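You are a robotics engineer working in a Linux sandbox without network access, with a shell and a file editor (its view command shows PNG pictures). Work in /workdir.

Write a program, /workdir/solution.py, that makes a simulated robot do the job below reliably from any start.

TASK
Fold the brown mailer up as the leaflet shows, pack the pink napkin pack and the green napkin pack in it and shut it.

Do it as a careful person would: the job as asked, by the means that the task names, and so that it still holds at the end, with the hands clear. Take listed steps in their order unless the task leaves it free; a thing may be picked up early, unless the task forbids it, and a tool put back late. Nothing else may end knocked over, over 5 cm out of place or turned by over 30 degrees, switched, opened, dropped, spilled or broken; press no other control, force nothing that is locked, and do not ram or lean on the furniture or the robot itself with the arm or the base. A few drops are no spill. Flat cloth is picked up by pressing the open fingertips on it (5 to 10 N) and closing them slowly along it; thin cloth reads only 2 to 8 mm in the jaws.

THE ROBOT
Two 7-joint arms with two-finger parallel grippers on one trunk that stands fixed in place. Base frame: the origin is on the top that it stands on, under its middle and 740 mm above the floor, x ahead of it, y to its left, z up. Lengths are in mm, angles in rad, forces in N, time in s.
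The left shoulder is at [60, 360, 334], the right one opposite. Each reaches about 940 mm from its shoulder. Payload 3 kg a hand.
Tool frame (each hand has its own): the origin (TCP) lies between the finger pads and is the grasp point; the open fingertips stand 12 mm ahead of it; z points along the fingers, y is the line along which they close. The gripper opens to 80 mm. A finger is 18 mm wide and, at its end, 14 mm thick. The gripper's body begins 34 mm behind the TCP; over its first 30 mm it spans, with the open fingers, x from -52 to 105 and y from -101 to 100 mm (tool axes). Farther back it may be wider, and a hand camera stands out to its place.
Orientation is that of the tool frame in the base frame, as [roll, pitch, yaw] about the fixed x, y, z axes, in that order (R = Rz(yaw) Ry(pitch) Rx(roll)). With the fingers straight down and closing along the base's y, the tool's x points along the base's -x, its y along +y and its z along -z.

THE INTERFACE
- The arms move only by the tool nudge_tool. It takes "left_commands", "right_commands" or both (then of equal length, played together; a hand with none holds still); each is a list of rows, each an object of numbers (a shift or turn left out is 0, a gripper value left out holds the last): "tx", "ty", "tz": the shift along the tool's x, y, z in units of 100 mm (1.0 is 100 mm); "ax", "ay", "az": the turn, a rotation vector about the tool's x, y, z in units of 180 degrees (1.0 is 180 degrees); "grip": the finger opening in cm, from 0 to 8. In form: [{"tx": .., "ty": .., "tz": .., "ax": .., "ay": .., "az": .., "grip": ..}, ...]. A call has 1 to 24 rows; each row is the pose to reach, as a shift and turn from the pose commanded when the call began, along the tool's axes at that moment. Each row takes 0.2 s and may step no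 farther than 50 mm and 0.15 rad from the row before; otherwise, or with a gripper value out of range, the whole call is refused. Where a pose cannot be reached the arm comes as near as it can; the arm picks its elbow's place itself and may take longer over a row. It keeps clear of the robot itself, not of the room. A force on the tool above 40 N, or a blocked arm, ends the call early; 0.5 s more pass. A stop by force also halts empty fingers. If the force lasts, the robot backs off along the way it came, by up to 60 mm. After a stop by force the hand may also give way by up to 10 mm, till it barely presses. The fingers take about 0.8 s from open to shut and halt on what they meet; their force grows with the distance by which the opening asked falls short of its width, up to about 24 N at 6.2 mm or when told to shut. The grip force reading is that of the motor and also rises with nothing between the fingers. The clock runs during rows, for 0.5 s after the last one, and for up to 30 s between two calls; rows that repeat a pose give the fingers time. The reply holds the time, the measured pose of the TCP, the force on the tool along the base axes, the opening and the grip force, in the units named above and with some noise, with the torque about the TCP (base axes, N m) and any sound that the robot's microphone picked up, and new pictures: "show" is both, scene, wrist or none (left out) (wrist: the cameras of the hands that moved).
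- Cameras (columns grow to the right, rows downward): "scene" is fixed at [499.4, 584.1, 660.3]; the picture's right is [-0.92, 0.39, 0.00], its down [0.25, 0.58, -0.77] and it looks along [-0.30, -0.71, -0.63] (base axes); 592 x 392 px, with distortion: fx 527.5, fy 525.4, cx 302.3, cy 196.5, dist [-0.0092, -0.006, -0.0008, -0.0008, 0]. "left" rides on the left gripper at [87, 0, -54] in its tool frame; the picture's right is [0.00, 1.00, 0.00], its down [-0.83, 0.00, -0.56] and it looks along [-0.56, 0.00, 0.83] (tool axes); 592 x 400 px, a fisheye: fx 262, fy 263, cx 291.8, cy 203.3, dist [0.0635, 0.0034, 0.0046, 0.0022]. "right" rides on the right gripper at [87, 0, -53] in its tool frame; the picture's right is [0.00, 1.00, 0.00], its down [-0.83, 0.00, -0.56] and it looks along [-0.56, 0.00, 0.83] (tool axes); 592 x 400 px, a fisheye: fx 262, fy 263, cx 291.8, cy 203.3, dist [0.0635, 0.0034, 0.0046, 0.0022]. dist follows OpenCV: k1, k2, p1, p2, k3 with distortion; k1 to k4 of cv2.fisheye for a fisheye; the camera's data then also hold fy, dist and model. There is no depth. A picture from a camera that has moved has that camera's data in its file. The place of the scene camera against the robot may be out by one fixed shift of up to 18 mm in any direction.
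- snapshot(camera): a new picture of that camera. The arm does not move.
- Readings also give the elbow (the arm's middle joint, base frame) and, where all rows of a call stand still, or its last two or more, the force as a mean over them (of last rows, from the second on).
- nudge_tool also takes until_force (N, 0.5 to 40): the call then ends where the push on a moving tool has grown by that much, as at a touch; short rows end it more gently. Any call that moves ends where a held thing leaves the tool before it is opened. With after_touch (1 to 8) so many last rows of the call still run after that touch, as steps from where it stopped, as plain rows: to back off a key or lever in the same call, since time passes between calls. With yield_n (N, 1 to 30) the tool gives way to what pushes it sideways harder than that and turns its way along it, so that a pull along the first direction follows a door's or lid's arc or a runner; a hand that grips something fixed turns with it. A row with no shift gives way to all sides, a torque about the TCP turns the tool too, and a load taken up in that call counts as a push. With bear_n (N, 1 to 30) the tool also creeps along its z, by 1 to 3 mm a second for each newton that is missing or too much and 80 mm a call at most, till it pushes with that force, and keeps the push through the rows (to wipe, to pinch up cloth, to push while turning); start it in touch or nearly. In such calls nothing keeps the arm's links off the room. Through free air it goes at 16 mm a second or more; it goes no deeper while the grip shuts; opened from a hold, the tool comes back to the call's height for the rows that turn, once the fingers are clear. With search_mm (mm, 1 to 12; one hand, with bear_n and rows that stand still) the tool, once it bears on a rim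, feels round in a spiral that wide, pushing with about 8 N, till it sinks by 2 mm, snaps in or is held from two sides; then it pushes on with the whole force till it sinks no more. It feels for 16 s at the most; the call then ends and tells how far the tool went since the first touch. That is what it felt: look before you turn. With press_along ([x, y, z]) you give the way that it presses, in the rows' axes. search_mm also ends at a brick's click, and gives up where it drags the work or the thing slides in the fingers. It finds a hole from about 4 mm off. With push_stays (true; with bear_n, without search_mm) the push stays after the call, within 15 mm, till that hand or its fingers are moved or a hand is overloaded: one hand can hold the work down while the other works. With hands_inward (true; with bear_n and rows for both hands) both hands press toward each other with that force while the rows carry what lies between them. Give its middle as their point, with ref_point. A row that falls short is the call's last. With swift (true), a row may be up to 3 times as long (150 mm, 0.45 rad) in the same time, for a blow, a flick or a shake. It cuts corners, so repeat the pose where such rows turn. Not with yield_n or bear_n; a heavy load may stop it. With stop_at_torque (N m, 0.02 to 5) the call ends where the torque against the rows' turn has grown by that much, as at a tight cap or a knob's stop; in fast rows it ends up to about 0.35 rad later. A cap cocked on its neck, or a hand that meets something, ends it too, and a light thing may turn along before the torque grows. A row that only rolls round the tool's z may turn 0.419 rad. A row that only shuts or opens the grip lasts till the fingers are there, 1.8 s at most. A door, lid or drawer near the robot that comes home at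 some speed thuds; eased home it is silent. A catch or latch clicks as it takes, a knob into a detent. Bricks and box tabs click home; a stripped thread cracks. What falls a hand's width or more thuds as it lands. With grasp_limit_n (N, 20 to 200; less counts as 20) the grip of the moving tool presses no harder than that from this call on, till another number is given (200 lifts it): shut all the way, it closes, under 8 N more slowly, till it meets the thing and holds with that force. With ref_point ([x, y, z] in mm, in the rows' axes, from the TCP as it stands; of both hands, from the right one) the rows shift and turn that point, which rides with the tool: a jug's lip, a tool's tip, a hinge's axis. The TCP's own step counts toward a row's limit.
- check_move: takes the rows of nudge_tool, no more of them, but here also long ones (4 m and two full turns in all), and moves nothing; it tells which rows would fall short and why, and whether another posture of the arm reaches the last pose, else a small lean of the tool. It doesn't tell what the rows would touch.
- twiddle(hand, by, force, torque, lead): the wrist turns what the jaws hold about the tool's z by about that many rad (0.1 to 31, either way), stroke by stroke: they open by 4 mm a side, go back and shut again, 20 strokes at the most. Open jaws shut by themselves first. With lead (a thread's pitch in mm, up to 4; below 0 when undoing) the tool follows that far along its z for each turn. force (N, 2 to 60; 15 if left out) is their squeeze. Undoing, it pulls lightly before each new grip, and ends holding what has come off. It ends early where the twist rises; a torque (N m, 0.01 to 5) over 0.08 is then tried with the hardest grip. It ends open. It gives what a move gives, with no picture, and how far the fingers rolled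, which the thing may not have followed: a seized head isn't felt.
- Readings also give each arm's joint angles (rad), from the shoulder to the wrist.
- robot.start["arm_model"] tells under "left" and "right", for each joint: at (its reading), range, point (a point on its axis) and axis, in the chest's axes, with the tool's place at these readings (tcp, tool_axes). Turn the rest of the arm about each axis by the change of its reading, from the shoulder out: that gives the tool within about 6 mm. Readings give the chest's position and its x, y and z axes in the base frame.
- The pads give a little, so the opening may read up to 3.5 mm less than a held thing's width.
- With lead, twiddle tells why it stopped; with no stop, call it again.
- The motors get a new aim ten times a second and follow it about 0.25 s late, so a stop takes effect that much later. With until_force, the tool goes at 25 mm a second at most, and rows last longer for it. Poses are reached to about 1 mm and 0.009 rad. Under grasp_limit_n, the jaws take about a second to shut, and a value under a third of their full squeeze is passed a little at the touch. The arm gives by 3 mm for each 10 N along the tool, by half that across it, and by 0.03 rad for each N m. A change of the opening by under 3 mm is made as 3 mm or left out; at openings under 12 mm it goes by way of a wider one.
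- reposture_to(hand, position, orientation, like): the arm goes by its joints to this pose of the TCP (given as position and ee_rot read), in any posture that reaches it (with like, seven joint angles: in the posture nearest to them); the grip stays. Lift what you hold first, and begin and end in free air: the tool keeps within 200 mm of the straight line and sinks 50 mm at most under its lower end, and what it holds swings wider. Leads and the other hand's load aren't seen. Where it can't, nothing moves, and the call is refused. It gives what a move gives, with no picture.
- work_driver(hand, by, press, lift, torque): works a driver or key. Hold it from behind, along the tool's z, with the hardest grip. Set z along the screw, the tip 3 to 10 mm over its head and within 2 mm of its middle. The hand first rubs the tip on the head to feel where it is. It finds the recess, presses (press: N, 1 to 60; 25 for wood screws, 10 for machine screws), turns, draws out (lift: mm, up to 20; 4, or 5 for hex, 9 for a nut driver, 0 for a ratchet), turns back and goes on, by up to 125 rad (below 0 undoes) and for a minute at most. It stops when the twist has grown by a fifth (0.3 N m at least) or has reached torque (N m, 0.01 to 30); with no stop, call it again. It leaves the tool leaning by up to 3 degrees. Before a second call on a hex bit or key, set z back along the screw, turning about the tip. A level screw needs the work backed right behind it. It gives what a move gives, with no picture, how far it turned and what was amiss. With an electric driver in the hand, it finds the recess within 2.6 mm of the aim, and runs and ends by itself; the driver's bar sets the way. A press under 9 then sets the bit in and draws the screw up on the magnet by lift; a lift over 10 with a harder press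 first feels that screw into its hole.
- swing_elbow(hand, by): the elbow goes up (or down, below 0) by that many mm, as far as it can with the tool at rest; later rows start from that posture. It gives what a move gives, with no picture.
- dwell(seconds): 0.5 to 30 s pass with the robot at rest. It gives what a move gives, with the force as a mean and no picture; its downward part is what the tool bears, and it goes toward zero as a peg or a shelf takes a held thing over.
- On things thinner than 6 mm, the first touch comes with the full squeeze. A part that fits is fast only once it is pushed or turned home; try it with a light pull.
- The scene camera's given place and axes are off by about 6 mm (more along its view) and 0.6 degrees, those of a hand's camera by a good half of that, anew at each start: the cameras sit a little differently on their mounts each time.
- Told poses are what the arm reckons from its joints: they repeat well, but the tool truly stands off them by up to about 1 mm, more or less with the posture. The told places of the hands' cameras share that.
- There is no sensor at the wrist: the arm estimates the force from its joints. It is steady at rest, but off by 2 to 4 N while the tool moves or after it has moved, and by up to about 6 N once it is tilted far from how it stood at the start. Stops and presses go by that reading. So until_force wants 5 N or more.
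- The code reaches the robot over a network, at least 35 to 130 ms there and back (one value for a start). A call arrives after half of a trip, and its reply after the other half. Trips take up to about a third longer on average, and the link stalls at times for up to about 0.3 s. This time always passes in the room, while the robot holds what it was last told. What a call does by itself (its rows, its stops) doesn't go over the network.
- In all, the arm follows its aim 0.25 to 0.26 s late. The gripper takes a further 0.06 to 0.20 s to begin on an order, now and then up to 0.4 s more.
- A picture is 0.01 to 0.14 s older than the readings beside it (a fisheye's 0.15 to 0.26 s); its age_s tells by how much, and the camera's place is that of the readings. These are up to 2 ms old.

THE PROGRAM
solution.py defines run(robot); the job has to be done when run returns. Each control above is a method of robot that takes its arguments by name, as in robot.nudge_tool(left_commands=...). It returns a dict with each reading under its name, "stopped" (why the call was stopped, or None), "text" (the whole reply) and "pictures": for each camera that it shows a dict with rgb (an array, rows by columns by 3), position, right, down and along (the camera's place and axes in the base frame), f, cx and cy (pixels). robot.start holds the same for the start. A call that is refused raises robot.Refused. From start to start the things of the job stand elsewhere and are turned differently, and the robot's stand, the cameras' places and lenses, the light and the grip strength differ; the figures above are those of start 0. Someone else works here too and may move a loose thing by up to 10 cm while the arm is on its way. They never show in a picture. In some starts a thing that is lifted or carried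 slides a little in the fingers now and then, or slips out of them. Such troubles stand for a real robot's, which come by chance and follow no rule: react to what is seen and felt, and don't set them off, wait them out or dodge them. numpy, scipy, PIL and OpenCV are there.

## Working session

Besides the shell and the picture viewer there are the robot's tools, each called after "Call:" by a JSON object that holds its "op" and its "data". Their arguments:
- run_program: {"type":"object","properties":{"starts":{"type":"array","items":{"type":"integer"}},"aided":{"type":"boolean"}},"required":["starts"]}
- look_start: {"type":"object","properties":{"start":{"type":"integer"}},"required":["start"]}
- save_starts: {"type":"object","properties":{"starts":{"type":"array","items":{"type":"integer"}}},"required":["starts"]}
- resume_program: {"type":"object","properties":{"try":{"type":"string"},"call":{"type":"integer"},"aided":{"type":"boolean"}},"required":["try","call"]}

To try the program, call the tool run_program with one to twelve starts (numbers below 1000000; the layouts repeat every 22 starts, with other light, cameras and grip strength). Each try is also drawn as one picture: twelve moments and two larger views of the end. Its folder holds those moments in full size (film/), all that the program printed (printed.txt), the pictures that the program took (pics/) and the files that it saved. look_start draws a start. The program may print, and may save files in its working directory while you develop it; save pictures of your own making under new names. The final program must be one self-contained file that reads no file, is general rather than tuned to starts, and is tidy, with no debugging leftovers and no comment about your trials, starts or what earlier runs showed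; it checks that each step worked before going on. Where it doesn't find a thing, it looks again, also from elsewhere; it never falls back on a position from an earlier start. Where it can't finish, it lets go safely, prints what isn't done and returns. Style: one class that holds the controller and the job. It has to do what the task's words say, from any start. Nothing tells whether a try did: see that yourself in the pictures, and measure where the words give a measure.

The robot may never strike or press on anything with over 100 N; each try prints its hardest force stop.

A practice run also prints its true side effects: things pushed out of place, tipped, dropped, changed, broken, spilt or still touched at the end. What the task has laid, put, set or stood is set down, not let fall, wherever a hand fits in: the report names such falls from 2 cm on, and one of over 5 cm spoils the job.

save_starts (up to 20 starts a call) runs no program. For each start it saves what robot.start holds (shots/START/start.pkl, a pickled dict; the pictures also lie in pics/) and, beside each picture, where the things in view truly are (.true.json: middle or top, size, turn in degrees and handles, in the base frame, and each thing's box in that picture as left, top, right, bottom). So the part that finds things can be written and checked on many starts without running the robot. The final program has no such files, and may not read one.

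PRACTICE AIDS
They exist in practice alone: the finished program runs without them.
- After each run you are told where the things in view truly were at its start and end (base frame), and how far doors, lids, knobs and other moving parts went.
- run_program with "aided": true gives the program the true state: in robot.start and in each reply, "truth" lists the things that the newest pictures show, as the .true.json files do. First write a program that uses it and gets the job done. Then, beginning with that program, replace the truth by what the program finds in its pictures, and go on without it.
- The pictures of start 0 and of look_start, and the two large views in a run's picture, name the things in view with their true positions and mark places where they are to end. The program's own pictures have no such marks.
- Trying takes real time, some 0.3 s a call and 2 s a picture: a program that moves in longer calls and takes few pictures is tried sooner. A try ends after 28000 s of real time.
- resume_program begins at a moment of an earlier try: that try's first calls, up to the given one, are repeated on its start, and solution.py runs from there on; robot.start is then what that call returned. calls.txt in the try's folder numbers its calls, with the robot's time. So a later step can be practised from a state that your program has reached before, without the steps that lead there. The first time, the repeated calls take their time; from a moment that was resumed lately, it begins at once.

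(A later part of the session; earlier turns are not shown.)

```bash
cd /workdir/dev; cat parts/4_see.py
```

```text
    # ---------------------------------------------------------------- seeing

    def shoot(self, hand):
        self.wait(0.5)
        return self.develop(hand, self.call("snapshot", camera=hand)["pictures"][hand])

    def develop(self, hand, picture):
        """A picture with its camera's pose and with the kind of each pixel, told by its colour."""
        frame = np.eye(4)
        frame[:3] = np.column_stack([picture[key] for key in ("right", "down", "along", "position")])
        rgb = picture["rgb"].astype(np.float32)
        shot = {**picture, "hand": hand, "frame": frame, "rgb": rgb}
        smooth = cv2.GaussianBlur(rgb, (0, 0), 0.8) + 2
        tint = np.log(smooth[..., [0, 2]] / smooth[..., [1]])
        if hand not in self.table_tints:
            near = self.sample(tint, self.project(shot, grid(range(0, 280, 10), range(-700, 701, 10), [0])))
            blueness = near[:, 1] - near[:, 0]
            self.table_tints[hand] = np.median(near[blueness > np.percentile(blueness, 90) - 0.1], 0)
        tint -= self.table_tints[hand]
        shot["kind"] = np.argmin([np.linalg.norm(tint - own, axis=-1) for own in TINTS], 0).astype(np.uint8) + 1
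        shot["kind"][smooth.max(-1) < 30] = UNSEEN
        return shot

    def project(self, shot, points, mount=None):
        """The pixels at which a hand's fisheye camera shows points (..., 3)."""
        frame = shot["frame"] @ (self.mounts[shot["hand"]] if mount is None else mount)
        local = (points - frame[:3, 3]) @ frame[:3, :3]
        off = np.hypot(local[..., 0], local[..., 1]) + 1e-9
        angle = np.arctan2(off, local[..., 2])
        scale = angle * np.polyval([*shot["dist"][3::-1], 1], angle ** 2) / off
        return local[..., :2] * scale[..., None] * (shot["f"], shot["fy"]) + (shot["cx"], shot["cy"])

    @staticmethod
    def sample(image, pixels):
        """An image's values at pixels (..., 2): blended if they are floats, and 0 outside of it."""
        order = int(image.dtype.kind == "f")
        layers = [map_coordinates(layer, np.moveaxis(pixels[..., ::-1], -1, 0), order=order)
                  for layer in np.moveaxis(np.atleast_3d(image), -1, 0)]
        return np.stack(layers, -1) if image.ndim == 3 else layers[0]

    @staticmethod
    def rings(outline, thickness):
        """Points round the lower and the upper face of a flat thing."""
        corners = np.array([*outline, outline[0]], float)
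        way = np.append(0, np.linalg.norm(np.diff(corners, axis=0), axis=1).cumsum())
        steps = np.sort(np.append(way[:-1], np.linspace(0, way[-1], 65 - len(way))[:-1] + 1))
        ring = [np.interp(steps, way, values) for values in corners.T]
        return np.array([np.column_stack([*ring, np.full(len(steps), z)]) for z in (0, thickness)])

    def mailer_rings(self, place, angles):
        frames = self.panel_frames(angles)
        return carry(lying(place) @ np.array([[frames[name]] for name in PANELS]), self.blank_rings)

    @staticmethod
    def silhouette(shot, rings):
        """The pixels that flat things (n, 2 faces, k, 2) cover."""
        mask = np.zeros(shot["kind"].shape, np.uint8)
        for faces in np.round(np.clip(rings, -2000, 2000) * 16).astype(np.int32):
            for face in (*faces, np.vstack([faces[0, :1], faces[1]])):
                cv2.fillPoly(mask, [face], 1, shift=4)
        return mask

    def edge_matches(self, shot, rings, kinds, reach):
        """Which points of the rings lie on the silhouette's edge, where it is seen, and its normals."""
        inner, outer = kinds
        along = np.roll(rings, -1, -2) - np.roll(rings, 1, -2)
        normals = unit(along[..., ::-1] * (1, -1) + 1e-9)
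        normals *= np.sign((normals * (rings - rings.mean(-2, keepdims=True))).sum((-1, -2), keepdims=True))
        points, normals = rings.reshape(-1, 2), normals.reshape(-1, 2)
        mask = self.silhouette(shot, rings)
        index = np.flatnonzero(self.sample(mask, points + 1.3 * normals) + self.sample(mask, points + 4 * normals) == 0)
        steps = np.arange(-reach - 2, reach + 2.1, 0.5)
        kind = self.sample(shot["kind"], points[index, None] + steps[:, None] * normals[index, None])
        edges = np.isin(kind[:, :-8], inner) & np.isin(kind[:, 8:], outer)
        nearest = np.where(edges, np.abs(steps[4:-4]), 99).argmin(1)
        edges &= np.abs(np.arange(edges.shape[1]) - nearest[:, None]) < 8
        seen = edges.sum(1) > 1
        index, edges = index[seen], edges[seen]
        points, normals = points[index], normals[index]
        points = points + normals * (edges @ steps[4:-4] / edges.sum(1))[:, None]
        colours = self.sample(shot["rgb"], points[:, None] + np.linspace(-2, 2, 9)[:, None] * normals[:, None])
        change = colours[:, :1] - colours[:, -1:]
        change -= change.mean(-1, keepdims=True)
        share = ((colours - colours[:, -1:]) * change).sum(-1) / ((change ** 2).sum(-1) + 1e-6)
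        return index, points + normals * (np.clip(share, 0, 1).sum(1, keepdims=True) / 2 - 2.25), normals

    def fit(self, shots, kinds, drawn, guess, spread, reaches=(12, 6, 3)):
        """The values, near guess, for which the silhouette drawn(values, shot) meets the edges seen."""
        def misfit(values):
            errors = [((drawn(values, shot).reshape(-1, 2)[index] - points) * normals).sum(-1) + FRINGE
                      for shot, (index, points, normals) in zip(shots, matches)]
            return np.concatenate([*errors, 2 * (values - guess) / spread])

        values = guess = np.array(guess, float)
        for reach in reaches:
            matches = [self.edge_matches(shot, drawn(values, shot), kinds, reach) for shot in shots]
            values = least_squares(misfit, values, loss="cauchy", f_scale=reach / 4, x_scale=spread, max_nfev=6).x
        self.debug = (matches, misfit(values), values)
        return values

    def mismatch(self, shot, rings, kinds):
        """The share of a silhouette in which the picture belies it."""
        mask = self.silhouette(shot, self.project(shot, rings))
        inner, outer = (np.isin(shot["kind"], kind) for kind in kinds)
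        blobs = cv2.connectedComponents(inner.astype(np.uint8))[1]
        inner &= np.isin(blobs, blobs[inner & (mask > 0)])
        disc = np.ones((5, 5), np.uint8)
        wrong = (outer & (cv2.erode(mask, disc) > 0)) | (inner & (cv2.dilate(mask, disc) == 0))
        return (wrong.sum() + 1) / (inner[mask > 0].sum() + 1)

    def search_mailer(self, shots, middle, angles):
        """The place near middle at which the mailer's silhouette covers the card seen best."""
        def best_of(places):
            at = carry(lying(places), points)
            return places[np.argmax(sum(self.sample(image, self.project(shot, at)).sum(1)
                                        for image, shot in zip(worth, shots)))]

        points = np.vstack(list(self.outlines(angles, 70).values()))
        worth = [cv2.blur(cv2.dilate((shot["kind"] == BROWN) - np.isin(shot["kind"], ROOM).astype(np.float32),
                                     np.ones((7, 7))), (9, 9)) for shot in shots]
        wide, narrow = range(-260, 261, 20), range(-15, 16, 5)
        places = [best_of(best_of(grid(wide, wide, [yaw]) + (*middle, 0)) + grid(narrow, narrow, (-4, 0, 4)))
                  for yaw in range(-180, 180, 12)]
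        return min(places, key=lambda place: sum(
            self.mismatch(shot, self.mailer_rings(place, angles), (BROWN, ROOM)) for shot in shots))

    def calibrate(self, shots):
        """Find the flat blank, and how the cameras sit on the hands."""
        def mount(values, hand):
            own = values[3:].reshape(2, 6)[HANDS.index(hand)]
            return pose(own[:3], own[3:])

        flat = self.mailer_rings((0, 0, 0), self.angles)
        values = self.fit(
            shots, (BROWN, ROOM), lambda values, shot: self.project(
                shot, carry(lying(values[:3]), flat), mount(values, shot["hand"])),
            [*self.place] + [0] * 12, [50, 50, 20] + [4, 4, 4, 0.4, 0.4, 0.4] * 2, (12, 6, 3, 3))
        self.place, self.mounts = values[:3], {hand: mount(values, hand) for hand in HANDS}

    def map_table(self, shots):
        """Find the table's edges, and what else stands on it."""
        def seen_as(*kinds):
            return np.isin(views, kinds).any(0)

        def opened(mask, size):
            return cv2.morphologyEx(mask.astype(np.uint8), cv2.MORPH_OPEN, np.ones((size // CELL | 1,) * 2, np.uint8))

        views = np.array([self.sample(shot["kind"], self.project(shot, MAP)) for shot in shots])
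        count, blobs, stats, _ = cv2.connectedComponentsWithStats(opened(seen_as(TABLE) & ~seen_as(FLOOR), 14))
        top = np.isin(blobs, [blob for blob in range(1, count) if stats[blob, cv2.CC_STAT_AREA] * CELL ** 2 > 12000])
        if not top.any():
            raise Setback("the table is not to be seen")
        corners = cv2.boxPoints(cv2.minAreaRect(MAP[top][:, :2].astype(np.float32))).astype(float)
        normals = unit(corners + np.roll(corners, 1, 0) - 2 * corners.mean(0))
        self.table = np.column_stack([normals, (normals * corners).sum(1)])
        flat = carry(np.linalg.inv(lying(self.place)), MAP)[..., :2]
        blank = np.zeros((600, 600), np.uint8)
        for *_, outline in PANELS.values():
            cv2.fillPoly(blank, [np.int32(outline) + 300], 1)
        known = seen_as(TABLE, PINK, GREEN) | (self.sample(blank, flat + 300) > 0)
        known |= (self.box_gap(MAP[:, :, None], 0, POST + ARM_FEET) < 15) | (self.on_table(MAP) < 0)
        unknown = opened(~known, 70)
        self.clutter = CELL * (cv2.distanceTransform(1 - unknown, cv2.DIST_L2, 5).clip(0, 999)
                               - cv2.distanceTransform(unknown, cv2.DIST_L2, 5))

    def match_mailer(self, shots):
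        """Fit the mailer's place and folds to pictures; gives how badly they match."""
        def badness(place, angles):
            return np.mean([self.mismatch(shot, self.mailer_rings(place, angles), (BROWN, ROOM)) for shot in shots])

        def refined(place, angles):
            names = [name for name in PANELS if abs(angles[name]) > 3 or name in moved]
            values = self.fit(shots, (BROWN, ROOM), lambda values, shot: self.project(shot, self.mailer_rings(
                values[:3], {**angles, **dict(zip(names, values[3:]))})),
                [*place] + [angles[name] for name in names], [30, 30, 10] + [8 if name in moved else 2 for name in names])
            place, angles = values[:3], {**angles, **dict(zip(names, values[3:]))}
            return badness(place, angles), place, angles

        def refolded(place, angles):
            for name in moved * 2:
                angles = min(({**angles, name: angle} for angle in (angles[name], *range(0, 100, 12))),
                             key=lambda trial: badness(place, trial) + abs(trial[name] - self.angles[name]) / 3e4)
            return refined(place, angles)

        moved = [name for name in PANELS if abs(self.angles[name] - self.seen_angles[name]) > 0.01]
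        found = [refined(self.place, self.angles)]
        if found[0][0] > GOOD_MATCH:
            found.append(refolded(*found[0][1:]))
        for angles in [self.angles] + [self.seen_angles] * bool(moved):
            if min(entry[0] for entry in found) > GOOD_MATCH:
                found.append(refined(self.search_mailer(shots, self.place[:2], angles), angles))
                found.append(refolded(*found[-1][1:]))
        return min(found, key=lambda entry: entry[0])

    def pack_rings(self, frame):
        return carry(frame, self.rings(grid((-1, 1), (-1, 1))[[0, 1, 3, 2]] * PACK[:2] / 2, PACK[2]))[None]

    def match_pack(self, shots, colour):
        """The place of a pack that lies flat in the pictures, or None."""
        kind = PINK + COLOURS.index(colour)
        cells = MAP[::2, ::2] + (0, 0, 12)
        found = []
        for shot in shots:
            mask = (self.sample(shot["kind"], self.project(shot, cells)) == kind) & (self.on_table(cells) > -30)
            mask = cv2.morphologyEx(mask.astype(np.uint8), cv2.MORPH_CLOSE, np.ones((5, 5), np.uint8))
            for contour in cv2.findContours(mask, cv2.RETR_EXTERNAL, cv2.CHAIN_APPROX_SIMPLE)[0]:
                middle, size, yaw = cv2.minAreaRect(cells[contour[:, 0, 1], contour[:, 0, 0], :2].astype(np.float32))
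                odd = np.abs(np.sort(size)[::-1] - PACK[:2]).sum()
                if odd < 45:
                    found.append((odd, [*middle, yaw + 90 * (size[0] < size[1])], shot))
        if not found:
            return None
        _, place, shot = min(found, key=lambda entry: entry[0])
        return self.fit([shot], ((kind, WHITE), (*ROOM, BROWN)), lambda values, shot: self.project(
            shot, self.pack_rings(lying(values))), place, (10, 10, 10), (8, 4, 3))

    def match_load(self, hand, held):
        """How the pack sits in the hand; held is how it was taken."""
        def slid(values):
            return pose((values[0], 0, values[1]), (0, values[2], 0)) @ held

        shot = self.shoot(hand)
        kinds = (PINK + COLOURS.index(self.carried), WHITE), (*ROOM, BROWN)
        tcp = self.measured(hand)
        guess = min(grid(range(-18, 19, 6), (0, 6), range(-12, 37, 8)), key=lambda values: np.abs(values).sum() / 2e3
                    + self.mismatch(shot, self.pack_rings(tcp @ slid(values)), (kinds[0][0], kinds[1])))
        return slid(self.fit([shot], kinds, lambda values, shot: self.project(
            shot, self.pack_rings(tcp @ slid(values))), guess, (5, 3, 5)))

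    # ---------------------------------------------------------------- looking

    def view(self, target, bearings, tilt, away, frame=EYE, hands=HANDS):
        """A picture of a point, from the first of these bearings that an arm reaches with ease."""
        ways = [self.view_stroke(target, bearing, tilt, away) for bearing in bearings]
        return self.shoot(self.alone(ways, frame, hands)[0])

    def tour(self, *stops):
        """Pictures of the whole table from both hands; each stop is written for the right hand."""
        return [self.view((x, y * sign), [bearing * sign + turn for turn in (0, -20, 20)], tilt, away, hands=[hand])
                for hand, sign in SIDES.items() for (x, y), bearing, tilt, away in stops]

    def survey(self):
        for hand in HANDS:
            self.rise(hand, max(0, TALLEST + 72 - self.aim[hand][2, 3]))
        self.rest(*HANDS)
        for _ in range(3):
            shots = self.tour(*OVERVIEWS, ((190, 0), -50, 30, 520), ((190, 0), 50, 30, 520))
            close = shots[1:4] + shots[5:]
            self.place = self.search_mailer(close[1::2], (150, 0), self.angles)
            self.calibrate(close)
            rings = self.mailer_rings(self.place, self.angles)
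            if max(self.mismatch(shot, rings, (BROWN, ROOM)) for shot in close) < FAIR_MATCH:
                break
        else:
            raise Setback("the flat mailer is not to be seen")
        self.map_table(shots)
        for colour in COLOURS:
            self.packs[colour] = self.match_pack(shots, colour)
            if self.packs[colour] is None:
                del self.packs[colour]
                self.find_pack(colour)

    def find_mailer(self):
        """Look where the mailer lies now, and how far its creases have folded."""
        frame, shots = lying(self.place), []
        target, tilt = ((0, 30), 30) if self.angles["back wall"] > 10 else ((0, 60), 20)
        for turn in (0, -50, 50):
            shots.append(self.view(target, np.add((-90, -70, -110, -50, -130, -20, -160), turn), tilt, 470, frame))
            if self.angles["tuck"] > 10:
                shots.append(self.view((0, 10), (-10, -170, 20, 160, -35, -145), 45, 480, frame))
            badness, place, angles = self.match_mailer(shots)
            if badness < (FAIR_MATCH if turn else GOOD_MATCH):
                self.place, self.angles, self.seen_angles = place, angles, dict(angles)
                return
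            shots = shots[-2:]
        raise Setback("the mailer does not look as it should")

    def find_pack(self, colour, near=None):
        """Look for a pack near a point first, then all over the table, and note where it lies."""
        looks = [lambda: self.tour(*OVERVIEWS), lambda: self.tour(((190, -300), 20, 25, 500), ((190, 0), 0, 25, 500))]
        if near is not None:
            looks.insert(0, lambda: [self.view(near, range(-180, 180, 45), 15, 400)])
        for look in looks:
            try:
                place = self.match_pack(look(), colour)
            except Setback:
                continue
            if place is not None:
                return self.note_pack(colour, place)
        raise Setback(f"the {colour} pack is not to be seen")

    def note_pack(self, colour, place):
        own = carry(np.linalg.inv(lying(self.place)), np.array([(*place[:2], 0)]))[0, :2]
        self.packs.pop(colour, None)
        if self.rolled() == 2 and (np.abs(own) < (75, 45)).all():
            self.packed[colour] = own
        else:
            self.packs[colour] = place

    def glance(self, hand):
        """Make sure that the mailer still lies where it was seen."""
        shot = self.shoot(hand)
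        rings = self.mailer_rings((0, 0, 0), self.angles)
        place = self.fit([shot], (BROWN, ROOM), lambda values, shot: self.project(shot, carry(lying(values), rings)),
                         self.place, (8, 8, 3), (24, 12, 6))
        return place, self.mismatch(shot, carry(lying(self.place), rings), (BROWN, ROOM)), self.mismatch(shot, carry(lying(place), rings), (BROWN, ROOM))
```

```bash
cd /workdir/dev; cat parts/5_strokes.py
```

```text
    # ---------------------------------------------------------------- strokes

    @staticmethod
    def view_stroke(target, bearing, tilt, away):
        """Look at a point from so far away, from that bearing and so far off the vertical."""
        toward, (cos, sin) = cos_sin(bearing), cos_sin(tilt)
        aim = tipped((0, 0, 0), tilt - 26, toward)
        lens = np.array([*(target + away * sin * np.array(toward)), away * cos])
        return [[(pose(lens - carry(aim, LENS[None])[0]) @ aim, 80)]]

    @staticmethod
    def drag_stroke(start, way, camera):
        """Draw the flat blank along by two fingertips that lean the way they go."""
        down = [(tipped((*start, 4), 20 * camera, camera * unit(way)), 60)]
        end = shifted(down, *way)
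        return [shifted(down, z=90), shifted(down, z=8), down, end, shifted(end, z=90)]

    @staticmethod
    def wall_stroke(hinge, out, length, angles, camera):
        """Get a pad under a wall where it juts over the table's edge, and push the wall up."""
        def behind(angle):
            lean = np.interp(angle, (30, 90), (45, 26))
            cos, sin = cos_sin(angle)
            down_cos, down_sin = cos_sin(max(angle, 90 - lean))
            depth = np.interp(angle, (0, 60), (14, 12 + length / 20))
            corner = hinge + np.multiply(out, length * cos - depth * down_cos + 1.5 * sin)
            return jaws((*corner, 1.5 + length * sin - depth * down_sin - 1.5 * cos), lean, out, camera, 27), 54

        under, *push = [behind(angle) for angle in np.arange(angles[1], angles[0] - 1, -6)[::-1]]
        back = [behind(angle) for angle in np.linspace(angles[1], SET * angles[1] - 8, 6)[1:]]
        aside = np.multiply(out, 40)
        return [shifted([under], *aside, 90), shifted([under], *aside) + [under], push, back + shifted(back, *aside, 55)]

    @staticmethod
    def press_stroke(x, y, camera):
        """Press the blank on the table with the open fingertips."""
        down = [(tipped((x, y, -4), 0, camera), 80)]
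        return [shifted(down, z=100), shifted(down, z=15), down]

    @staticmethod
    def wall_hold(x, lean, camera=-1):
        """Take the front wall from above."""
        hold = [(tipped((x, -59, 27 + lean / 3), -camera * lean, (camera, 0)), 0)]
        down = shifted(hold, y=-21, z=42, gap=72) + shifted(hold, y=-21, gap=72)
        return [shifted(hold, y=-40, z=75, gap=72), down, shifted(hold, y=-8, gap=34) + shifted(hold, gap=18) + hold, shifted(hold, z=-4)]

    @staticmethod
    def front_ear_stroke():
        def behind(angle):
            cos, sin = cos_sin(angle)
            off = 1.5 + 14 * abs(sin) + 8.75 * abs(cos)
            return tipped((94.8 + 36 * cos + off * sin, -59 + 36 * sin - off * cos, 32), 0, (0, -1)), 0

        start, back = [behind(-22)], [behind(angle) for angle in (130, 110, 90, 62)]
        return [shifted(start, z=55), start, [behind(angle) for angle in range(0, 151, 15)], back + shifted(back, z=55)]

    @staticmethod
    def swing_stroke(hinge, height, widest, lean, gap):
        """Fold a flap at the side of the lid or the back wall forward, turning the hand with it."""
        def behind(angle, radius=39):
            cos, sin = cos_sin(angle)
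            turned_cos, turned_sin = cos_sin(np.clip(angle, 0, 90))
            out, back = np.array([turned_cos, -turned_sin, 0]), np.array([turned_sin, turned_cos, 0])
            touch = np.array([hinge + radius * cos + 1.5 * sin, 62 - radius * sin + 1.5 * cos, height])
            corner = 8 * np.clip((angle - 90) / 15, 0, 1)
            return tipped(touch + (14 + gap / 2) * back + corner * out, np.interp(angle, (45, 90), (27, lean)), out[:2]), gap

        start, back = [behind(-25)], [behind(angle) for angle in (125, 105, 85, 62)]
        return [shifted(start, x=25, z=45), start, [behind(angle) for angle in np.linspace(0, widest, 11)],
                back + shifted(back, x=20, y=-20, z=50)]

    @staticmethod
    def roll_stroke(y=-8):
        """Raise the side flap, fold it over the ears and pinch its tabs into their slots."""
        def finger(x, z, lean, gap=0):
            """The outer corner of the leading finger."""
            return jaws((x, y, z), lean, (1, 0), 1, -14 - gap / 2), gap

        def flap(angle, lean):
            cos, sin = cos_sin(angle)
            radius = max(116 - angle / 5, 106)
            return finger(98.2 + radius * cos, 1.3 + radius * sin, lean)

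        def over(angle, radius, lean, gap):
            cos, sin = cos_sin(angle)
            return finger(95 + radius * cos + 1.5 * sin, 63 + radius * sin - 1.5 * cos, lean, gap)

        def pinch(gap, lean, z, ask=None):
            """The outer pad lies on the outer wall; below z = 18 the palm presses on the wall top."""
            point = (99.9 + 18 * max(0, -cos_sin(lean)[1]), y, z)
            return jaws(point, lean, (1, 0), 1, gap / 2), gap if ask is None else ask

        under = [flap(22, 30)]
        lift = [flap(angle, lean) for angle, lean in ((30, 30), (40, 30), (50, 28), (60, 24), (70, 18), (80, 12), (90, 6))]
        fold = [over(*step) for step in ((105, 42, 0, 0), (120, 42, 0, 0), (135, 42, 0, 0), (150, 48, 0, 20),
                                         (165, 48, 0, 45), (178, 48, 0, 70))]
        down = [(jaws((x, y, z), 0, (1, 0), 1), gap) for x, z, gap in ((92, 45, 70), (92, 32, 70), (94.7, 26, 50))]
        squeeze = [pinch(gap, lean, 24) for gap, lean in ((30, -8), (23, -8), (18, 0), (14, 5), (12, 8), (12, 0))]
        lock = ([pinch(12, 0, 15.5)] + [pinch(9.5, 0, 15.5, 0)] * 6 + [pinch(9.5, 0, 9, 0)] + [pinch(12, 0, 9)] * 6
                + [pinch(16, 0, 9)] * 4)
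        loose = [pinch(16, 0, 22)] + shifted(squeeze, gap=44)
        return [shifted(under, x=25, z=60), shifted(under, x=25) + under, lift, fold, down, squeeze, lock, loose,
                shifted(loose, z=70)]

    @staticmethod
    def lid_point(lid, tuck=0, reach=0):
        """The middle of the card so far past the tuck's crease, as y and z."""
        (lid_cos, lid_sin), (cos, sin) = cos_sin(lid), cos_sin(lid + tuck)
        return np.array([59 - LID * lid_sin - reach * sin, 60.2 + LID * lid_cos + reach * cos])

    def kink_stroke(self, camera):
        """Take the tuck between the pads and bend it forward."""
        def held(lid, tuck, gap=0):
            return jaws((50, *self.lid_point(lid, tuck, 24)), lid + tuck, (0, -1), camera), gap

        lid = self.angles["lid"]
        start = [held(lid, -lid, 60)]
        kink = [held(-16 * share, 48 * share) for share in (0.25, 0.5, 0.75, 1)]
        back = [held(4, 26), held(1, 27, 50)]
        return [shifted(start, z=60), start, shifted(start, gap=20) + shifted(start, gap=0), kink,
                back + shifted(back, y=-20, z=60)]

    def tuck_stroke(self, camera):
        """Fold the kinked tuck under the palm."""
        def palmed(lid, tuck, short=0):
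            """The tuck's edge lies on the palm, well ahead of its middle."""
            ahead = np.interp(tuck, (30, 70), (14, 30))
            aim = jaws((0, *self.lid_point(lid, tuck, TUCK)), max(0, lid + tuck - 90), (0, -1), camera, ahead)
            return aim @ pose((0, 0, 46 - short)), 80

        lid, tuck = self.angles["lid"], self.angles["tuck"]
        start = [palmed(lid, tuck, 8)]
        fold = [palmed(np.interp(angle, (tuck, 55), (lid, 9)), angle) for angle in np.linspace(tuck, 116, 9)]
        back = [palmed(7, 88), palmed(4, 66)]
        return [shifted(start, z=60), start, fold, back + shifted(back, z=70)]

    def lid_stroke(self, camera):
        """Pinch tuck and lid together, carry them round till the tuck is in, and press the lid down."""
        def on_tuck(lid, tuck, reach, gap, lean=0):
            touch = self.lid_point(lid, tuck, reach) + 1.5 * np.array(cos_sin(lid + tuck))
            return jaws((0, *touch), lean, (0, -1), camera, gap / 2), gap

        def on_lid(lid, back, gap, lean=0):
            touch = self.lid_point(lid) + back * np.array(cos_sin(lid - 90)) + 1.5 * np.array(cos_sin(lid))
            return jaws((0, *touch), lean, (0, -1), camera, -gap / 2), gap

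        def pinched(lid, lean, tuck=128, reach=33):
            """The pose and the gap, and how far from the crease the rear fingertip lies on the lid."""
            (lid_cos, lid_sin), (cos, sin) = cos_sin(lid - lean), cos_sin(lid + tuck - lean)
            back = (-reach * cos - 1.5 * (sin - lid_sin)) / lid_cos
            aim, gap = on_lid(lid, back, reach * sin + back * lid_sin + 1.5 * (lid_cos - cos), lean)
            return (aim, gap - 2), back

        lid, tuck = self.angles["lid"], self.angles["tuck"]
        start = [on_tuck(lid, tuck, 30, 70)]
        mount = [on_tuck(2, 88, 33, 60), on_tuck(3, 105, 33, 44), on_tuck(5, 118, 33, 33), pinched(8, 0)[0]]
        ride = [pinched(lid, np.clip(lid - 30, 0, 34))[0] for lid in range(12, 73, 3)]
        back = pinched(72, 34)[1]
        loose = [on_lid(73, back, gap, lean) for gap, lean in zip(np.linspace(ride[-1][1] + 4, 70, 12), np.linspace(31, 0, 12))]
        shut = [on_lid(lid, back, 70) for lid in range(75, 93, 2)]
        return [shifted(start, z=50), start, mount, ride, loose, shut, shifted(shut, z=80)]

    @staticmethod
    def pick_stroke(end, lean):
        """Take a pack by its long sides, nearer to one end."""
        down = [(tipped((22 * end, 0, 4 + abs(lean) / 6), lean, (end, 0)), 80)]
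        return [shifted(down, z=90), shifted(down, z=24), down]

    @staticmethod
    def stow_stroke(x, rear=74.5, low=4, height=21):
        """Bring a pack that reaches so far behind and below the fingertips in along the back wall."""
        down = [(tipped((x, 57.5 - rear, height), 0, (0, -1)), 0)]
        over = shifted(down, z=67 + low - height)
        loose = shifted(down, z=0.5, gap=60)
        return [shifted(over, y=-40, z=45), shifted(over, y=-20) + over, down, loose,
                shifted(loose, z=50) + shifted(loose, y=-40, z=95)]
```

```bash
cd /workdir/dev; cat parts/6_job.py
```

```text
    # ---------------------------------------------------------------- placing the mailer

    def stations(self, tasks):
        """Places and tasks, best first: roomy for the arms, and near to where the mailer lies."""
        places = np.vstack([self.place, grid(range(190, 640, 25), range(-400, 401, 40), range(-180, 180, 15))])
        way = np.hypot(*(places - self.place)[:, :2].T) + np.abs(wrap(places[:, 2] - self.place[2]))
        cost = way / 100 + 5 * (way > 0)
        found = []
        for task in tasks:
            bound = np.minimum(self.room(places) + 10, AMPLE)
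            bound[0] = AMPLE
            bound = np.minimum(bound, self.jut(lying(places), task))
            hand, strokes, holds, _ = task
            for arm, ways in [(OTHER[hand], holds)] * bool(holds) + [(hand, ways) for ways in strokes]:
                live = bound > 0
                ends = [[[way[index][-1] for index in (0, len(way) // 2)]] for way in ways]
                firsts = [self.sweep(arm, lying(places[live])[:, None] @ end[0][0][0], lying(places[live])[:, None])[0]
                          for end in ends]
                bound[live] = np.minimum(bound[live], np.max(firsts, (0, 2)))
            order = np.argsort(cost - bound)
            order = order[bound[order] > 0]
            for start in range(0, min(len(order), 1000), 48):
                chunk = order[start:start + 48]
                if len(found) > 2 and bound[chunk[0]] - cost[chunk[0]] < found[2][0] + 2 + start / 48:
                    break
                value = np.minimum(self.plan(lying(places[chunk]), task)[0], bound[chunk])
                found += [(gap - cost[index], places[index], task) for gap, index in zip(value, chunk) if gap > 0]
                found.sort(key=lambda entry: -entry[0])
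        return [entry[1:] for entry in found]

    def haul_plan(self, goal):
        """The best way to slide the mailer to goal by its front wall."""
        share = np.linspace(0, 1, 17)[:, None]
        routes = []
        turn = wrap(goal[2] - self.place[2])
        for swing in {turn, turn - 360 * np.sign(turn) * (abs(turn) > 110)}:
            straight = self.place + share * np.append(goal[:2] - self.place[:2], swing)
            routes += [straight + np.sin(np.pi * share) ** 0.7 * (*bow, 0)
                       for bow in grid((0, -50, 50, 110, 170), (0, -90, 90, -180, 180))]
        routes = np.array(routes)
        room = self.room(routes)
        room = (room - np.minimum(room[:, [0, -1]].min(1, keepdims=True) - 15, 0)).min(1) + 5
        length = np.linalg.norm(np.diff(routes, axis=1), axis=-1).sum(1)
        keep = np.argsort(length / 60 - np.minimum(room, AMPLE))[:16]
        frames, best = lying(routes[keep]), (-999,)
        for hand, x, camera in itertools.product(HANDS, (-42, 42), (-1, 1)):
            stroke = self.wall_hold(x, 0, camera)
            above, hold = stroke[0][0][0], stroke[-1][-1][0]
            paths = np.concatenate([frames[:, :1] @ above, frames @ hold, frames[:, -1:] @ above], 1)
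            least, first, swept = self.sweep(hand, paths, frames[:, [0, *range(len(share)), -1]])
            least = np.minimum(least, self.apart(swept, self.balls(OTHER[hand], self.home_posture())).min(-1))
            gap = np.minimum(least, np.minimum(room[keep, None], AMPLE) + AMPLE / 2)
            score = gap - length[keep, None] / 60 - np.abs(SWIVELS)
            route, swivel = np.unravel_index(score.argmax(), score.shape)
            if min(gap[route, swivel], room[keep[route]]) > 0 and score[route, swivel] > best[0]:
                best = (score[route, swivel], hand, stroke, first[route, swivel], routes[keep[route]])
        return best[1:]

    def check_wall(self, hand):
        self.grip(hand, 0)
        if not 0.6 < self.opening(hand) < 12:
            raise Setback("the card is not between the fingers")

    def take_wall(self, hand, stroke, joints):
        above, down, hold = stroke[:3]
        self.travel(hand, joints)
        self.glance(hand)
        self.move(hand, above + down, step=25)
        self.move(hand, hold, step=2)
        self.check_wall(hand)

    def leave_wall(self, hand, stroke):
        self.move(hand, shifted(stroke[2], z=1, gap=34) + stroke[2][:1] + stroke[1][1:], step=3)
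        self.move(hand, stroke[1][:1] + stroke[0], step=20)

    def haul(self, hand, stroke, joints, route):
        self.rest(OTHER[hand])
        self.take_wall(hand, stroke, joints)
        self.move(hand, [(frame @ stroke[2][-1][0], 0) for frame in lying(route)], step=16, turn=4.5, frame=EYE)
        self.place = route[-1]
        self.leave_wall(hand, stroke)

    def prepare(self, tasks):
        """Bring the mailer to where one of the tasks can be done; give its hand and choices."""
        for _ in range(3):
            gap, choices, task = max(((*self.plan(lying(self.place)[None], task), task) for task in tasks),
                                     key=lambda plan: plan[0][0])
            if gap[0] > AMPLE / 2:
                return task[0], choices
            for place, task in self.stations(tasks)[:8]:
                if np.array_equal(place, self.place):
                    return task[0], self.plan(lying(place)[None], task)[1]
                haul = self.haul_plan(place)
                if haul:
                    self.haul(*haul)
                    self.find_mailer()
                    gap, choices = self.plan(lying(self.place)[None], task)
                    if gap[0] > 0:
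                        return task[0], choices
                    break
        raise Setback("there is no place where the arms can do the next step")

    # ---------------------------------------------------------------- folding

    def alone(self, ways, frame=None, hands=HANDS, **angles):
        """Take the hand that suits a stroke best to its start; gives the hand and the way."""
        mailer = EYE if self.place is None else lying(self.place)
        change = EYE if frame is None else np.linalg.inv(mailer) @ frame
        ways = [[[(change @ aim, gap) for aim, gap in leg] for leg in way] for way in ways]
        now, self.angles = self.angles, {**self.angles, **angles}
        plans = [(*self.plan(mailer[None], (hand, [ways], [], None)), hand) for hand in hands]
        self.angles = now
        gap, choices, hand = max(plans, key=lambda plan: plan[0][0] - 5 * self.resting(plan[2]))
        if gap[0] < 0:
            raise Setback("no arm reaches the place")
        self.rest(OTHER[hand])
        self.travel(hand, choices[1][1])
        return hand, choices[1][0]

    def drag(self, shift):
        """Slide the flat blank by about this shift; the fingertips slip half of their way."""
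        length = np.linalg.norm(shift)
        way = lying(self.place)[:2, :2].T @ unit(shift) * min(2 * length, length + 50, 150)
        starts = [start for start in grid((0, -50, 50), (30, -20)) if np.abs(start + 0.6 * way).max() < 105]
        hand, (above, near, down, end, away) = self.alone(
            [self.drag_stroke(start, way, camera) for start in starts for camera in (-1, 1)])
        self.glance(hand)
        self.move(hand, above + near, step=25)
        self.move(hand, down, step=1.5)
        eased = (self.measured(hand) - self.aim[hand])[2, 3] - 1.5
        try:
            self.move(hand, shifted(down, z=eased) + shifted(end, z=eased), step=5)
        except Setback:
            pass
        self.rise(hand, 90)
        self.place = self.place + (*(0.55 * lying(self.place)[:2, :2] @ way), 0)

    def push_wall(self, hand, stroke, joints, **angles):
        above, under, push, away = stroke
        self.travel(hand, joints)
        self.move(hand, above + under, step=15)
        self.angles.update(angles)
        self.move(hand, push, step=10)
        self.wait(4)
        self.move(hand, away, step=20)

    def raise_wall(self, hand, choices, **angles):
        ((above, near, down), joints), work = choices
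        holder = OTHER[hand]
        self.rest(hand)
        self.travel(holder, joints)
        self.glance(holder)
        self.move(holder, above + near, step=25)
        self.move(holder, down, step=2)
        self.push_wall(hand, *work, **angles)
        self.move(holder, above, step=20)

    def raise_front(self):
        push = self.wall_stroke((68, -59), (0, -1), 58.5, (-13, 143), -1)
        tasks = [(hand, [[mirrored(push, side)]],
                  [mirrored(self.press_stroke(-95, 20, (0, camera)), side) for camera in (1, -1)], (68 * side, -117, -JUT))
                 for hand in HANDS for side in (-1, 1)]
        for _ in range(8):
            frames = lying(self.place)[None]
            gap, choices, task = max(((*self.plan(frames, task), task) for task in tasks), key=lambda plan: plan[0][0])
            if gap[0] > 3:
                return self.raise_wall(task[0], choices, **{"front wall": 82})
            edge = self.table[np.argmin(self.table[:, 2] - self.table[:, :2] @ self.place[:2])]
            self.drag(edge[:2] * (14 - self.jut(frames, task)[0]))
            self.find_mailer()
        raise Setback("the blank does not slide to the table's edge")

    def raise_back(self):
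        pushes = [self.wall_stroke((-45, 59), (0, 1), 225, (-10, 146), camera) for camera in (1, -1)]
        self.raise_wall(*self.prepare([
            (hand, [[mirrored(push, side) for push in pushes]], [mirrored(self.press_stroke(-195, 0, (-1, 0)), side)],
             (-45 * side, 275, -JUT)) for hand, side in SIDES.items()]), **{"back wall": 78, "lid": 7})

    def fold_flap(self, hand, stroke, joints, name, angle):
        above, start, fold, away = stroke
        self.travel(hand, joints)
        self.move(hand, above + start, step=15)
        self.angles[f"{hand} {name}"] = angle
        self.move(hand, fold, step=8, turn=6)
        self.wait(4)
        self.move(hand, away, step=15)

    def side_task(self, side, strokes, point):
        sign = SIDES[side]
        return (side, [[mirrored(way, sign) for way in ways] for ways in strokes],
                [mirrored(self.wall_hold(-70, lean), sign) for lean in (0, 22)], (sign * point[0], point[1], -JUT))

    def fold_side(self):
        sides = [side for side in SIDES if self.angles[f"{side} outer wall"] < 80]
        strokes = [[self.front_ear_stroke()], [self.swing_stroke(94.8, 28, 150, 27, gap) for gap in (80, 30)],
                   [self.wall_stroke((98.2, -8), (1, 0), 121, (-8, 70), 1)], [self.roll_stroke()]]
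        hand, ((hold, hold_joints), front, back, flap, (roll, joints)) = self.prepare(
            [self.side_task(side, strokes, (210, -8)) for side in sides])
        holder = OTHER[hand]
        self.rest(hand)
        self.take_wall(holder, hold, hold_joints)
        self.move(holder, hold[3], step=2)
        self.fold_flap(hand, *front, "front ear", 88)
        self.fold_flap(hand, *back, "back ear", 88)
        self.push_wall(hand, *flap, **{f"{hand} outer wall": 38})
        above, under, lift, fold, down, squeeze, lock, loose, away = roll
        self.travel(hand, joints)
        self.move(hand, above + under, step=12)
        self.angles.update({f"{hand} {name}": 90 for name in ("outer wall", "wall top", "inner wall", "front ear", "back ear")})
        self.angles.update({"front wall": 89, "back wall": 89})
        self.move(hand, lift, step=9)
        self.move(hand, fold, step=5)
        self.move(hand, down, step=4)
        heard = self.move(hand, squeeze, step=1.2, turn=2)
        for _ in range(3):
            heard += self.move(hand, lock, step=1.6)
            if heard.count("click") >= 2:
                break
        self.move(hand, loose, step=5)
        self.move(hand, away, step=20)
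        self.rest(hand)
        self.leave_wall(holder, hold)

    def fold_wing(self):
        sides = [side for side in SIDES if self.angles[f"{side} wing"] < WING_SET]
        swings = [self.swing_stroke(86, 112, 156, 10, gap) for gap in (80, 40)]
        hand, ((hold, hold_joints), wing) = self.prepare(
            [(side, [[mirrored(way, SIDES[side]) for way in swings]],
              [mirrored(self.wall_hold(*hold), SIDES[side]) for hold in ((-5, 22), (-45, 0, 1))], INLAND) for side in sides])
        holder = OTHER[hand]
        self.rest(hand)
        self.take_wall(holder, hold, hold_joints)
        self.move(holder, hold[3], step=2)
        self.fold_flap(hand, *wing, "wing", 92)
        self.rest(hand)
        self.leave_wall(holder, hold)

    def kink_tuck(self):
        ways = [self.kink_stroke(camera) for camera in (1, -1)]
        hand, ((wall, wall_joints), (stroke, joints)) = self.prepare(
            [(side, [[mirrored(way, sign) for way in ways]],
              [mirrored(self.wall_hold(*hold), sign) for hold in ((-5, 22), (-20, 12, 1), (-5, 22, 1))], INLAND)
             for side, sign in SIDES.items()])
        above, down, hold, kink, away = stroke
        holder = OTHER[hand]
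        self.rest(hand)
        self.take_wall(holder, wall, wall_joints)
        self.move(holder, wall[3], step=2)
        self.travel(hand, joints)
        self.move(hand, above + down, step=15)
        self.move(hand, hold, step=2)
        self.check_wall(hand)
        self.angles.update(tuck=22, lid=1.5)
        self.move(hand, kink, step=5, turn=3)
        self.wait(4)
        self.move(hand, away, step=5, turn=4)
        self.rest(hand)
        self.leave_wall(holder, wall)

    def fold_tuck(self):
        ways = [self.tuck_stroke(camera) for camera in (1, -1)]
        hand, (above, start, fold, away) = self.alone(ways, tuck=100)
        self.glance(hand)
        self.move(hand, above + start, step=10)
        self.angles.update(tuck=62, lid=2)
        self.move(hand, fold[:4], step=3, turn=4)
        self.move(hand, fold[4:], step=4, turn=4)
        self.wait(4)
        self.move(hand, away, step=10, turn=6)

    def shut_lid(self):
        hand, (above, start, mount, ride, loose, shut, away) = self.alone([self.lid_stroke(camera) for camera in (1, -1)], lid=90, tuck=90)
        self.glance(hand)
        self.move(hand, above + start, step=8)
        self.angles.update(lid=90, tuck=89)
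        self.move(hand, mount, step=4)
        for part in (ride[:6], ride[6:11], ride[11:16], ride[16:]):
            self.move(hand, part, step=4, turn=2)
        self.move(hand, loose, step=3)
        self.move(hand, shut, step=3)
        self.wait(4)
        self.move(hand, away, step=10)

    # ---------------------------------------------------------------- packing

    def pick(self, hand, colour, stroke, joints):
        """Take up a pack; gives its pose in the tool's frame."""
        above, near, down = stroke
        self.rest(OTHER[hand])
        self.travel(hand, joints)
        self.move(hand, above, frame=lying(self.packs[colour]))
        planned, place = self.packs[colour], self.match_pack([self.shoot(hand)], colour)
        if place is None:
            raise Setback(f"the {colour} pack is not where it was")
        place[2] = planned[2] + wrap(2 * (place[2] - planned[2])) / 2
        self.packs[colour], frame = place, lying(place)
        if (np.abs(place - planned) > (15, 15, 12)).any():
            raise Setback(f"the {colour} pack has been moved")
        self.move(hand, above + near, step=20, frame=frame)
        self.move(hand, down, step=5, frame=frame, until_force=15)
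        self.grip(hand, 0)
        self.carried = colour
        self.check_load(hand)
        self.move(hand, shifted(down, z=90, gap=0), step=15, frame=frame, laden=True)
        self.check_load(hand)
        return np.linalg.inv(down[0][0])

    def check_load(self, hand):
        if abs(self.opening(hand) - PACK[1]) > 9:
            raise Setback(f"the {self.carried} pack is not in the hand")

    def remoteness(self, places):
        """How far places lie from the stretch of the table where the mailer is folded."""
        return np.linalg.norm(places[..., :2] - (self.table[self.table[:, 0].argmax(), 2] - 100, 0), axis=-1)

    def parking(self, hand, colour, stroke):
        """The worth of the best free spot for a pack, the spot, and the first posture there."""
        spots = grid(range(120, 640, 20), range(-760, 761, 20), [0])
        mailer = carry(lying(self.place), np.vstack(list(self.outlines(self.angles).values()))) * (1, 1, 0)
        spots = spots[np.min([
            self.on_table(spots) - 68, self.clutter_gap(spots[:, None], 75),
            self.box_gap(spots[:, None], 85, self.pack_boxes(colour) + ARM_FEET + POST),
            np.linalg.norm(spots[:, None] - mailer, axis=-1).min(1) - 110], 0) > 0]
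        reach = np.linalg.norm(spots - self.as_right(hand, pose(SHOULDER))[:3, 3], axis=1)
        spots = spots[(reach > 270) & (reach < 780)]
        worth = np.minimum(self.remoteness(spots), 540) - np.linalg.norm(spots[:, :2] - self.packs[colour][:2], axis=1) / 20
        for index in np.argsort(-worth)[:60:3]:
            places = spots[index] + grid([0], [0], range(0, 360, 45))
            least, first, _ = self.sweep(hand, lying(places)[:, None] @ self.landmarks(stroke),
                                         np.tile(lying(self.place), (len(places), 1, 1, 1)))
            score = np.minimum(least, 1.5 * AMPLE) - 2 * np.abs(SWIVELS) - 2 * np.abs(first[..., 6] + 0.8)
            best = np.unravel_index(score.argmax(), score.shape)
            if least[best] > AMPLE:
                return worth[index], places[best[0]], first[best]
        return -999, None, None

    def set_down(self, hand, stroke, spot, joints):
        above, near, down = stroke
        self.travel(hand, joints)
        self.check_load(hand)
        self.move(hand, shifted(above, gap=0) + shifted(near, gap=0), step=15, frame=lying(spot), laden=True)
        self.move(hand, shifted(down, z=1, gap=0), step=5, frame=lying(spot))
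        self.packs[self.carried], self.carried = spot, None
        self.move(hand, shifted(down, z=1.5) * 5, frame=lying(spot))
        self.move(hand, above, step=20, frame=lying(spot))

    def park(self, colour):
        """Lay a pack out of the mailer's way, where it is easy to take up again."""
        plans = []
        for hand in HANDS:
            ease, stroke, joints = self.grasp_plan(hand, colour, (0, -25, 25))
            if stroke:
                worth, *spot = self.parking(hand, colour, stroke)
                plans.append((worth + 3 * ease, hand, stroke, joints, spot))
        if not plans or max(plan[0] for plan in plans) < 0:
            raise Setback(f"no arm can lay the {colour} pack aside")
        _, hand, stroke, joints, spot = max(plans, key=lambda plan: plan[0])
        self.pick(hand, colour, stroke, joints)
        self.set_down(hand, stroke, *spot)
        place = self.match_pack([self.shoot(hand)], colour)
        if place is None:
            raise Setback(f"the {colour} pack does not lie where it was laid")
        self.packs[colour] = place

    def stow(self, colour):
        """Lay a pack in the mailer, beside the other one."""
        grasps = {hand: self.grasp_plan(hand, colour, [0]) for hand in HANDS}
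        easiest = max(grasp[0] for grasp in grasps.values())
        if easiest == -999:
            return self.park(colour)
        other = next(iter(self.packed.values()), (-30, 0))
        x, height = -30 * np.sign(other[0]), 21 + 3 * (abs(other[0]) < 23)
        hand, (_, (_, joints)) = self.prepare([(hand, [[self.stow_stroke(x)]], [], INLAND)
                                               for hand in HANDS if grasps[hand][0] > easiest - 12])
        held = self.pick(hand, colour, *grasps[hand][1:])
        self.travel(hand, joints)
        self.check_load(hand)
        corners = self.pack_rings(self.match_load(hand, held))
        above, over, down, loose, away = self.stow_stroke(x, -corners[..., 0].min(), corners[..., 2].max() - 12, height)
        self.glance(hand)
        self.move(hand, above + over, step=8, laden=True)
        self.move(hand, down, step=5, until_force=15)
        self.packs[colour], self.carried = self.place.copy(), None
        self.move(hand, loose * 4)
        self.move(hand, away, step=15)
        self.find_pack(colour, self.place[:2])

    # ---------------------------------------------------------------- the job

    def rolled(self):
        return sum(self.angles[f"{side} outer wall"] > 80 for side in SIDES)

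    def let_go(self):
        """Free both hands and take them up and away."""
        for hand in HANDS:
            try:
                if self.carried and abs(self.opening(hand) - PACK[1]) < 9:
                    stroke = self.pick_stroke(1, 0)
                    self.rise(hand, max(0, 120 - self.aim[hand][2, 3]))
                    self.set_down(hand, stroke, *self.parking(hand, self.carried, stroke)[1:])
                elif self.aim[hand][2, 3] < 240:
                    back = [(self.aim[hand] @ pose((0, 0, -1)), min(80, self.opening(hand) + 24))]
                    self.move(hand, back * 4 + [(back[0][0] @ pose((0, 0, -45)), None)], step=10, frame=EYE)
                    self.rise(hand, np.clip(170 - self.aim[hand][2, 3], 20, 100))
            except (Setback, self.robot.Refused) as setback:
                print(f"While letting go: {setback}.")
        self.carried = None

    def until(self, done, what, action, colour=None, attempts=4):
        """Repeat an action until the pictures show that it has worked."""
        for _ in range(attempts):
            if done():
                return
            try:
                action(colour) if colour else action()
            except (Setback, self.robot.Refused) as setback:
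                print(f"Setback ({what}): {setback}.")
                near = min((self.aim[hand][:3, 3] for hand in HANDS), key=lambda point: point[2] + 999 * (point[2] > 335))[:2]
                self.let_go()
                if colour:
                    self.find_pack(colour, near)
            else:
                if colour and not self.rolled():
                    continue
            self.find_mailer()
        if not done():
            raise Setback(f"{what} did not work")

    def run(self):
        def folded(name, least):
            return lambda: min(angle for panel, angle in self.angles.items() if panel.endswith(name)) > least

        self.survey()
        for colour in sorted(COLOURS, key=lambda colour: -self.remoteness(self.packs[colour])):
            self.until(lambda: self.remoteness(self.packs[colour]) > 440, f"laying the {colour} pack aside", self.park, colour)
        self.until(folded("front wall", 68), "raising the front wall", self.raise_front)
        self.until(folded("back wall", 62), "raising the back wall", self.raise_back)
        self.until(folded("outer wall", 80), "rolling the side walls", self.fold_side)
        for colour in COLOURS:
            self.until(lambda: colour in self.packed, f"packing the {colour} pack", self.stow, colour, 6)
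        self.until(folded("wing", WING_SET), "folding the lid's wings", self.fold_wing, attempts=5)
        self.until(folded("tuck", 14), "creasing the tuck", self.kink_tuck)
        self.until(folded("tuck", 50), "folding the tuck", self.fold_tuck)
        self.until(folded("lid", 85), "shutting the lid", self.shut_lid)
        self.rest(*HANDS)
```

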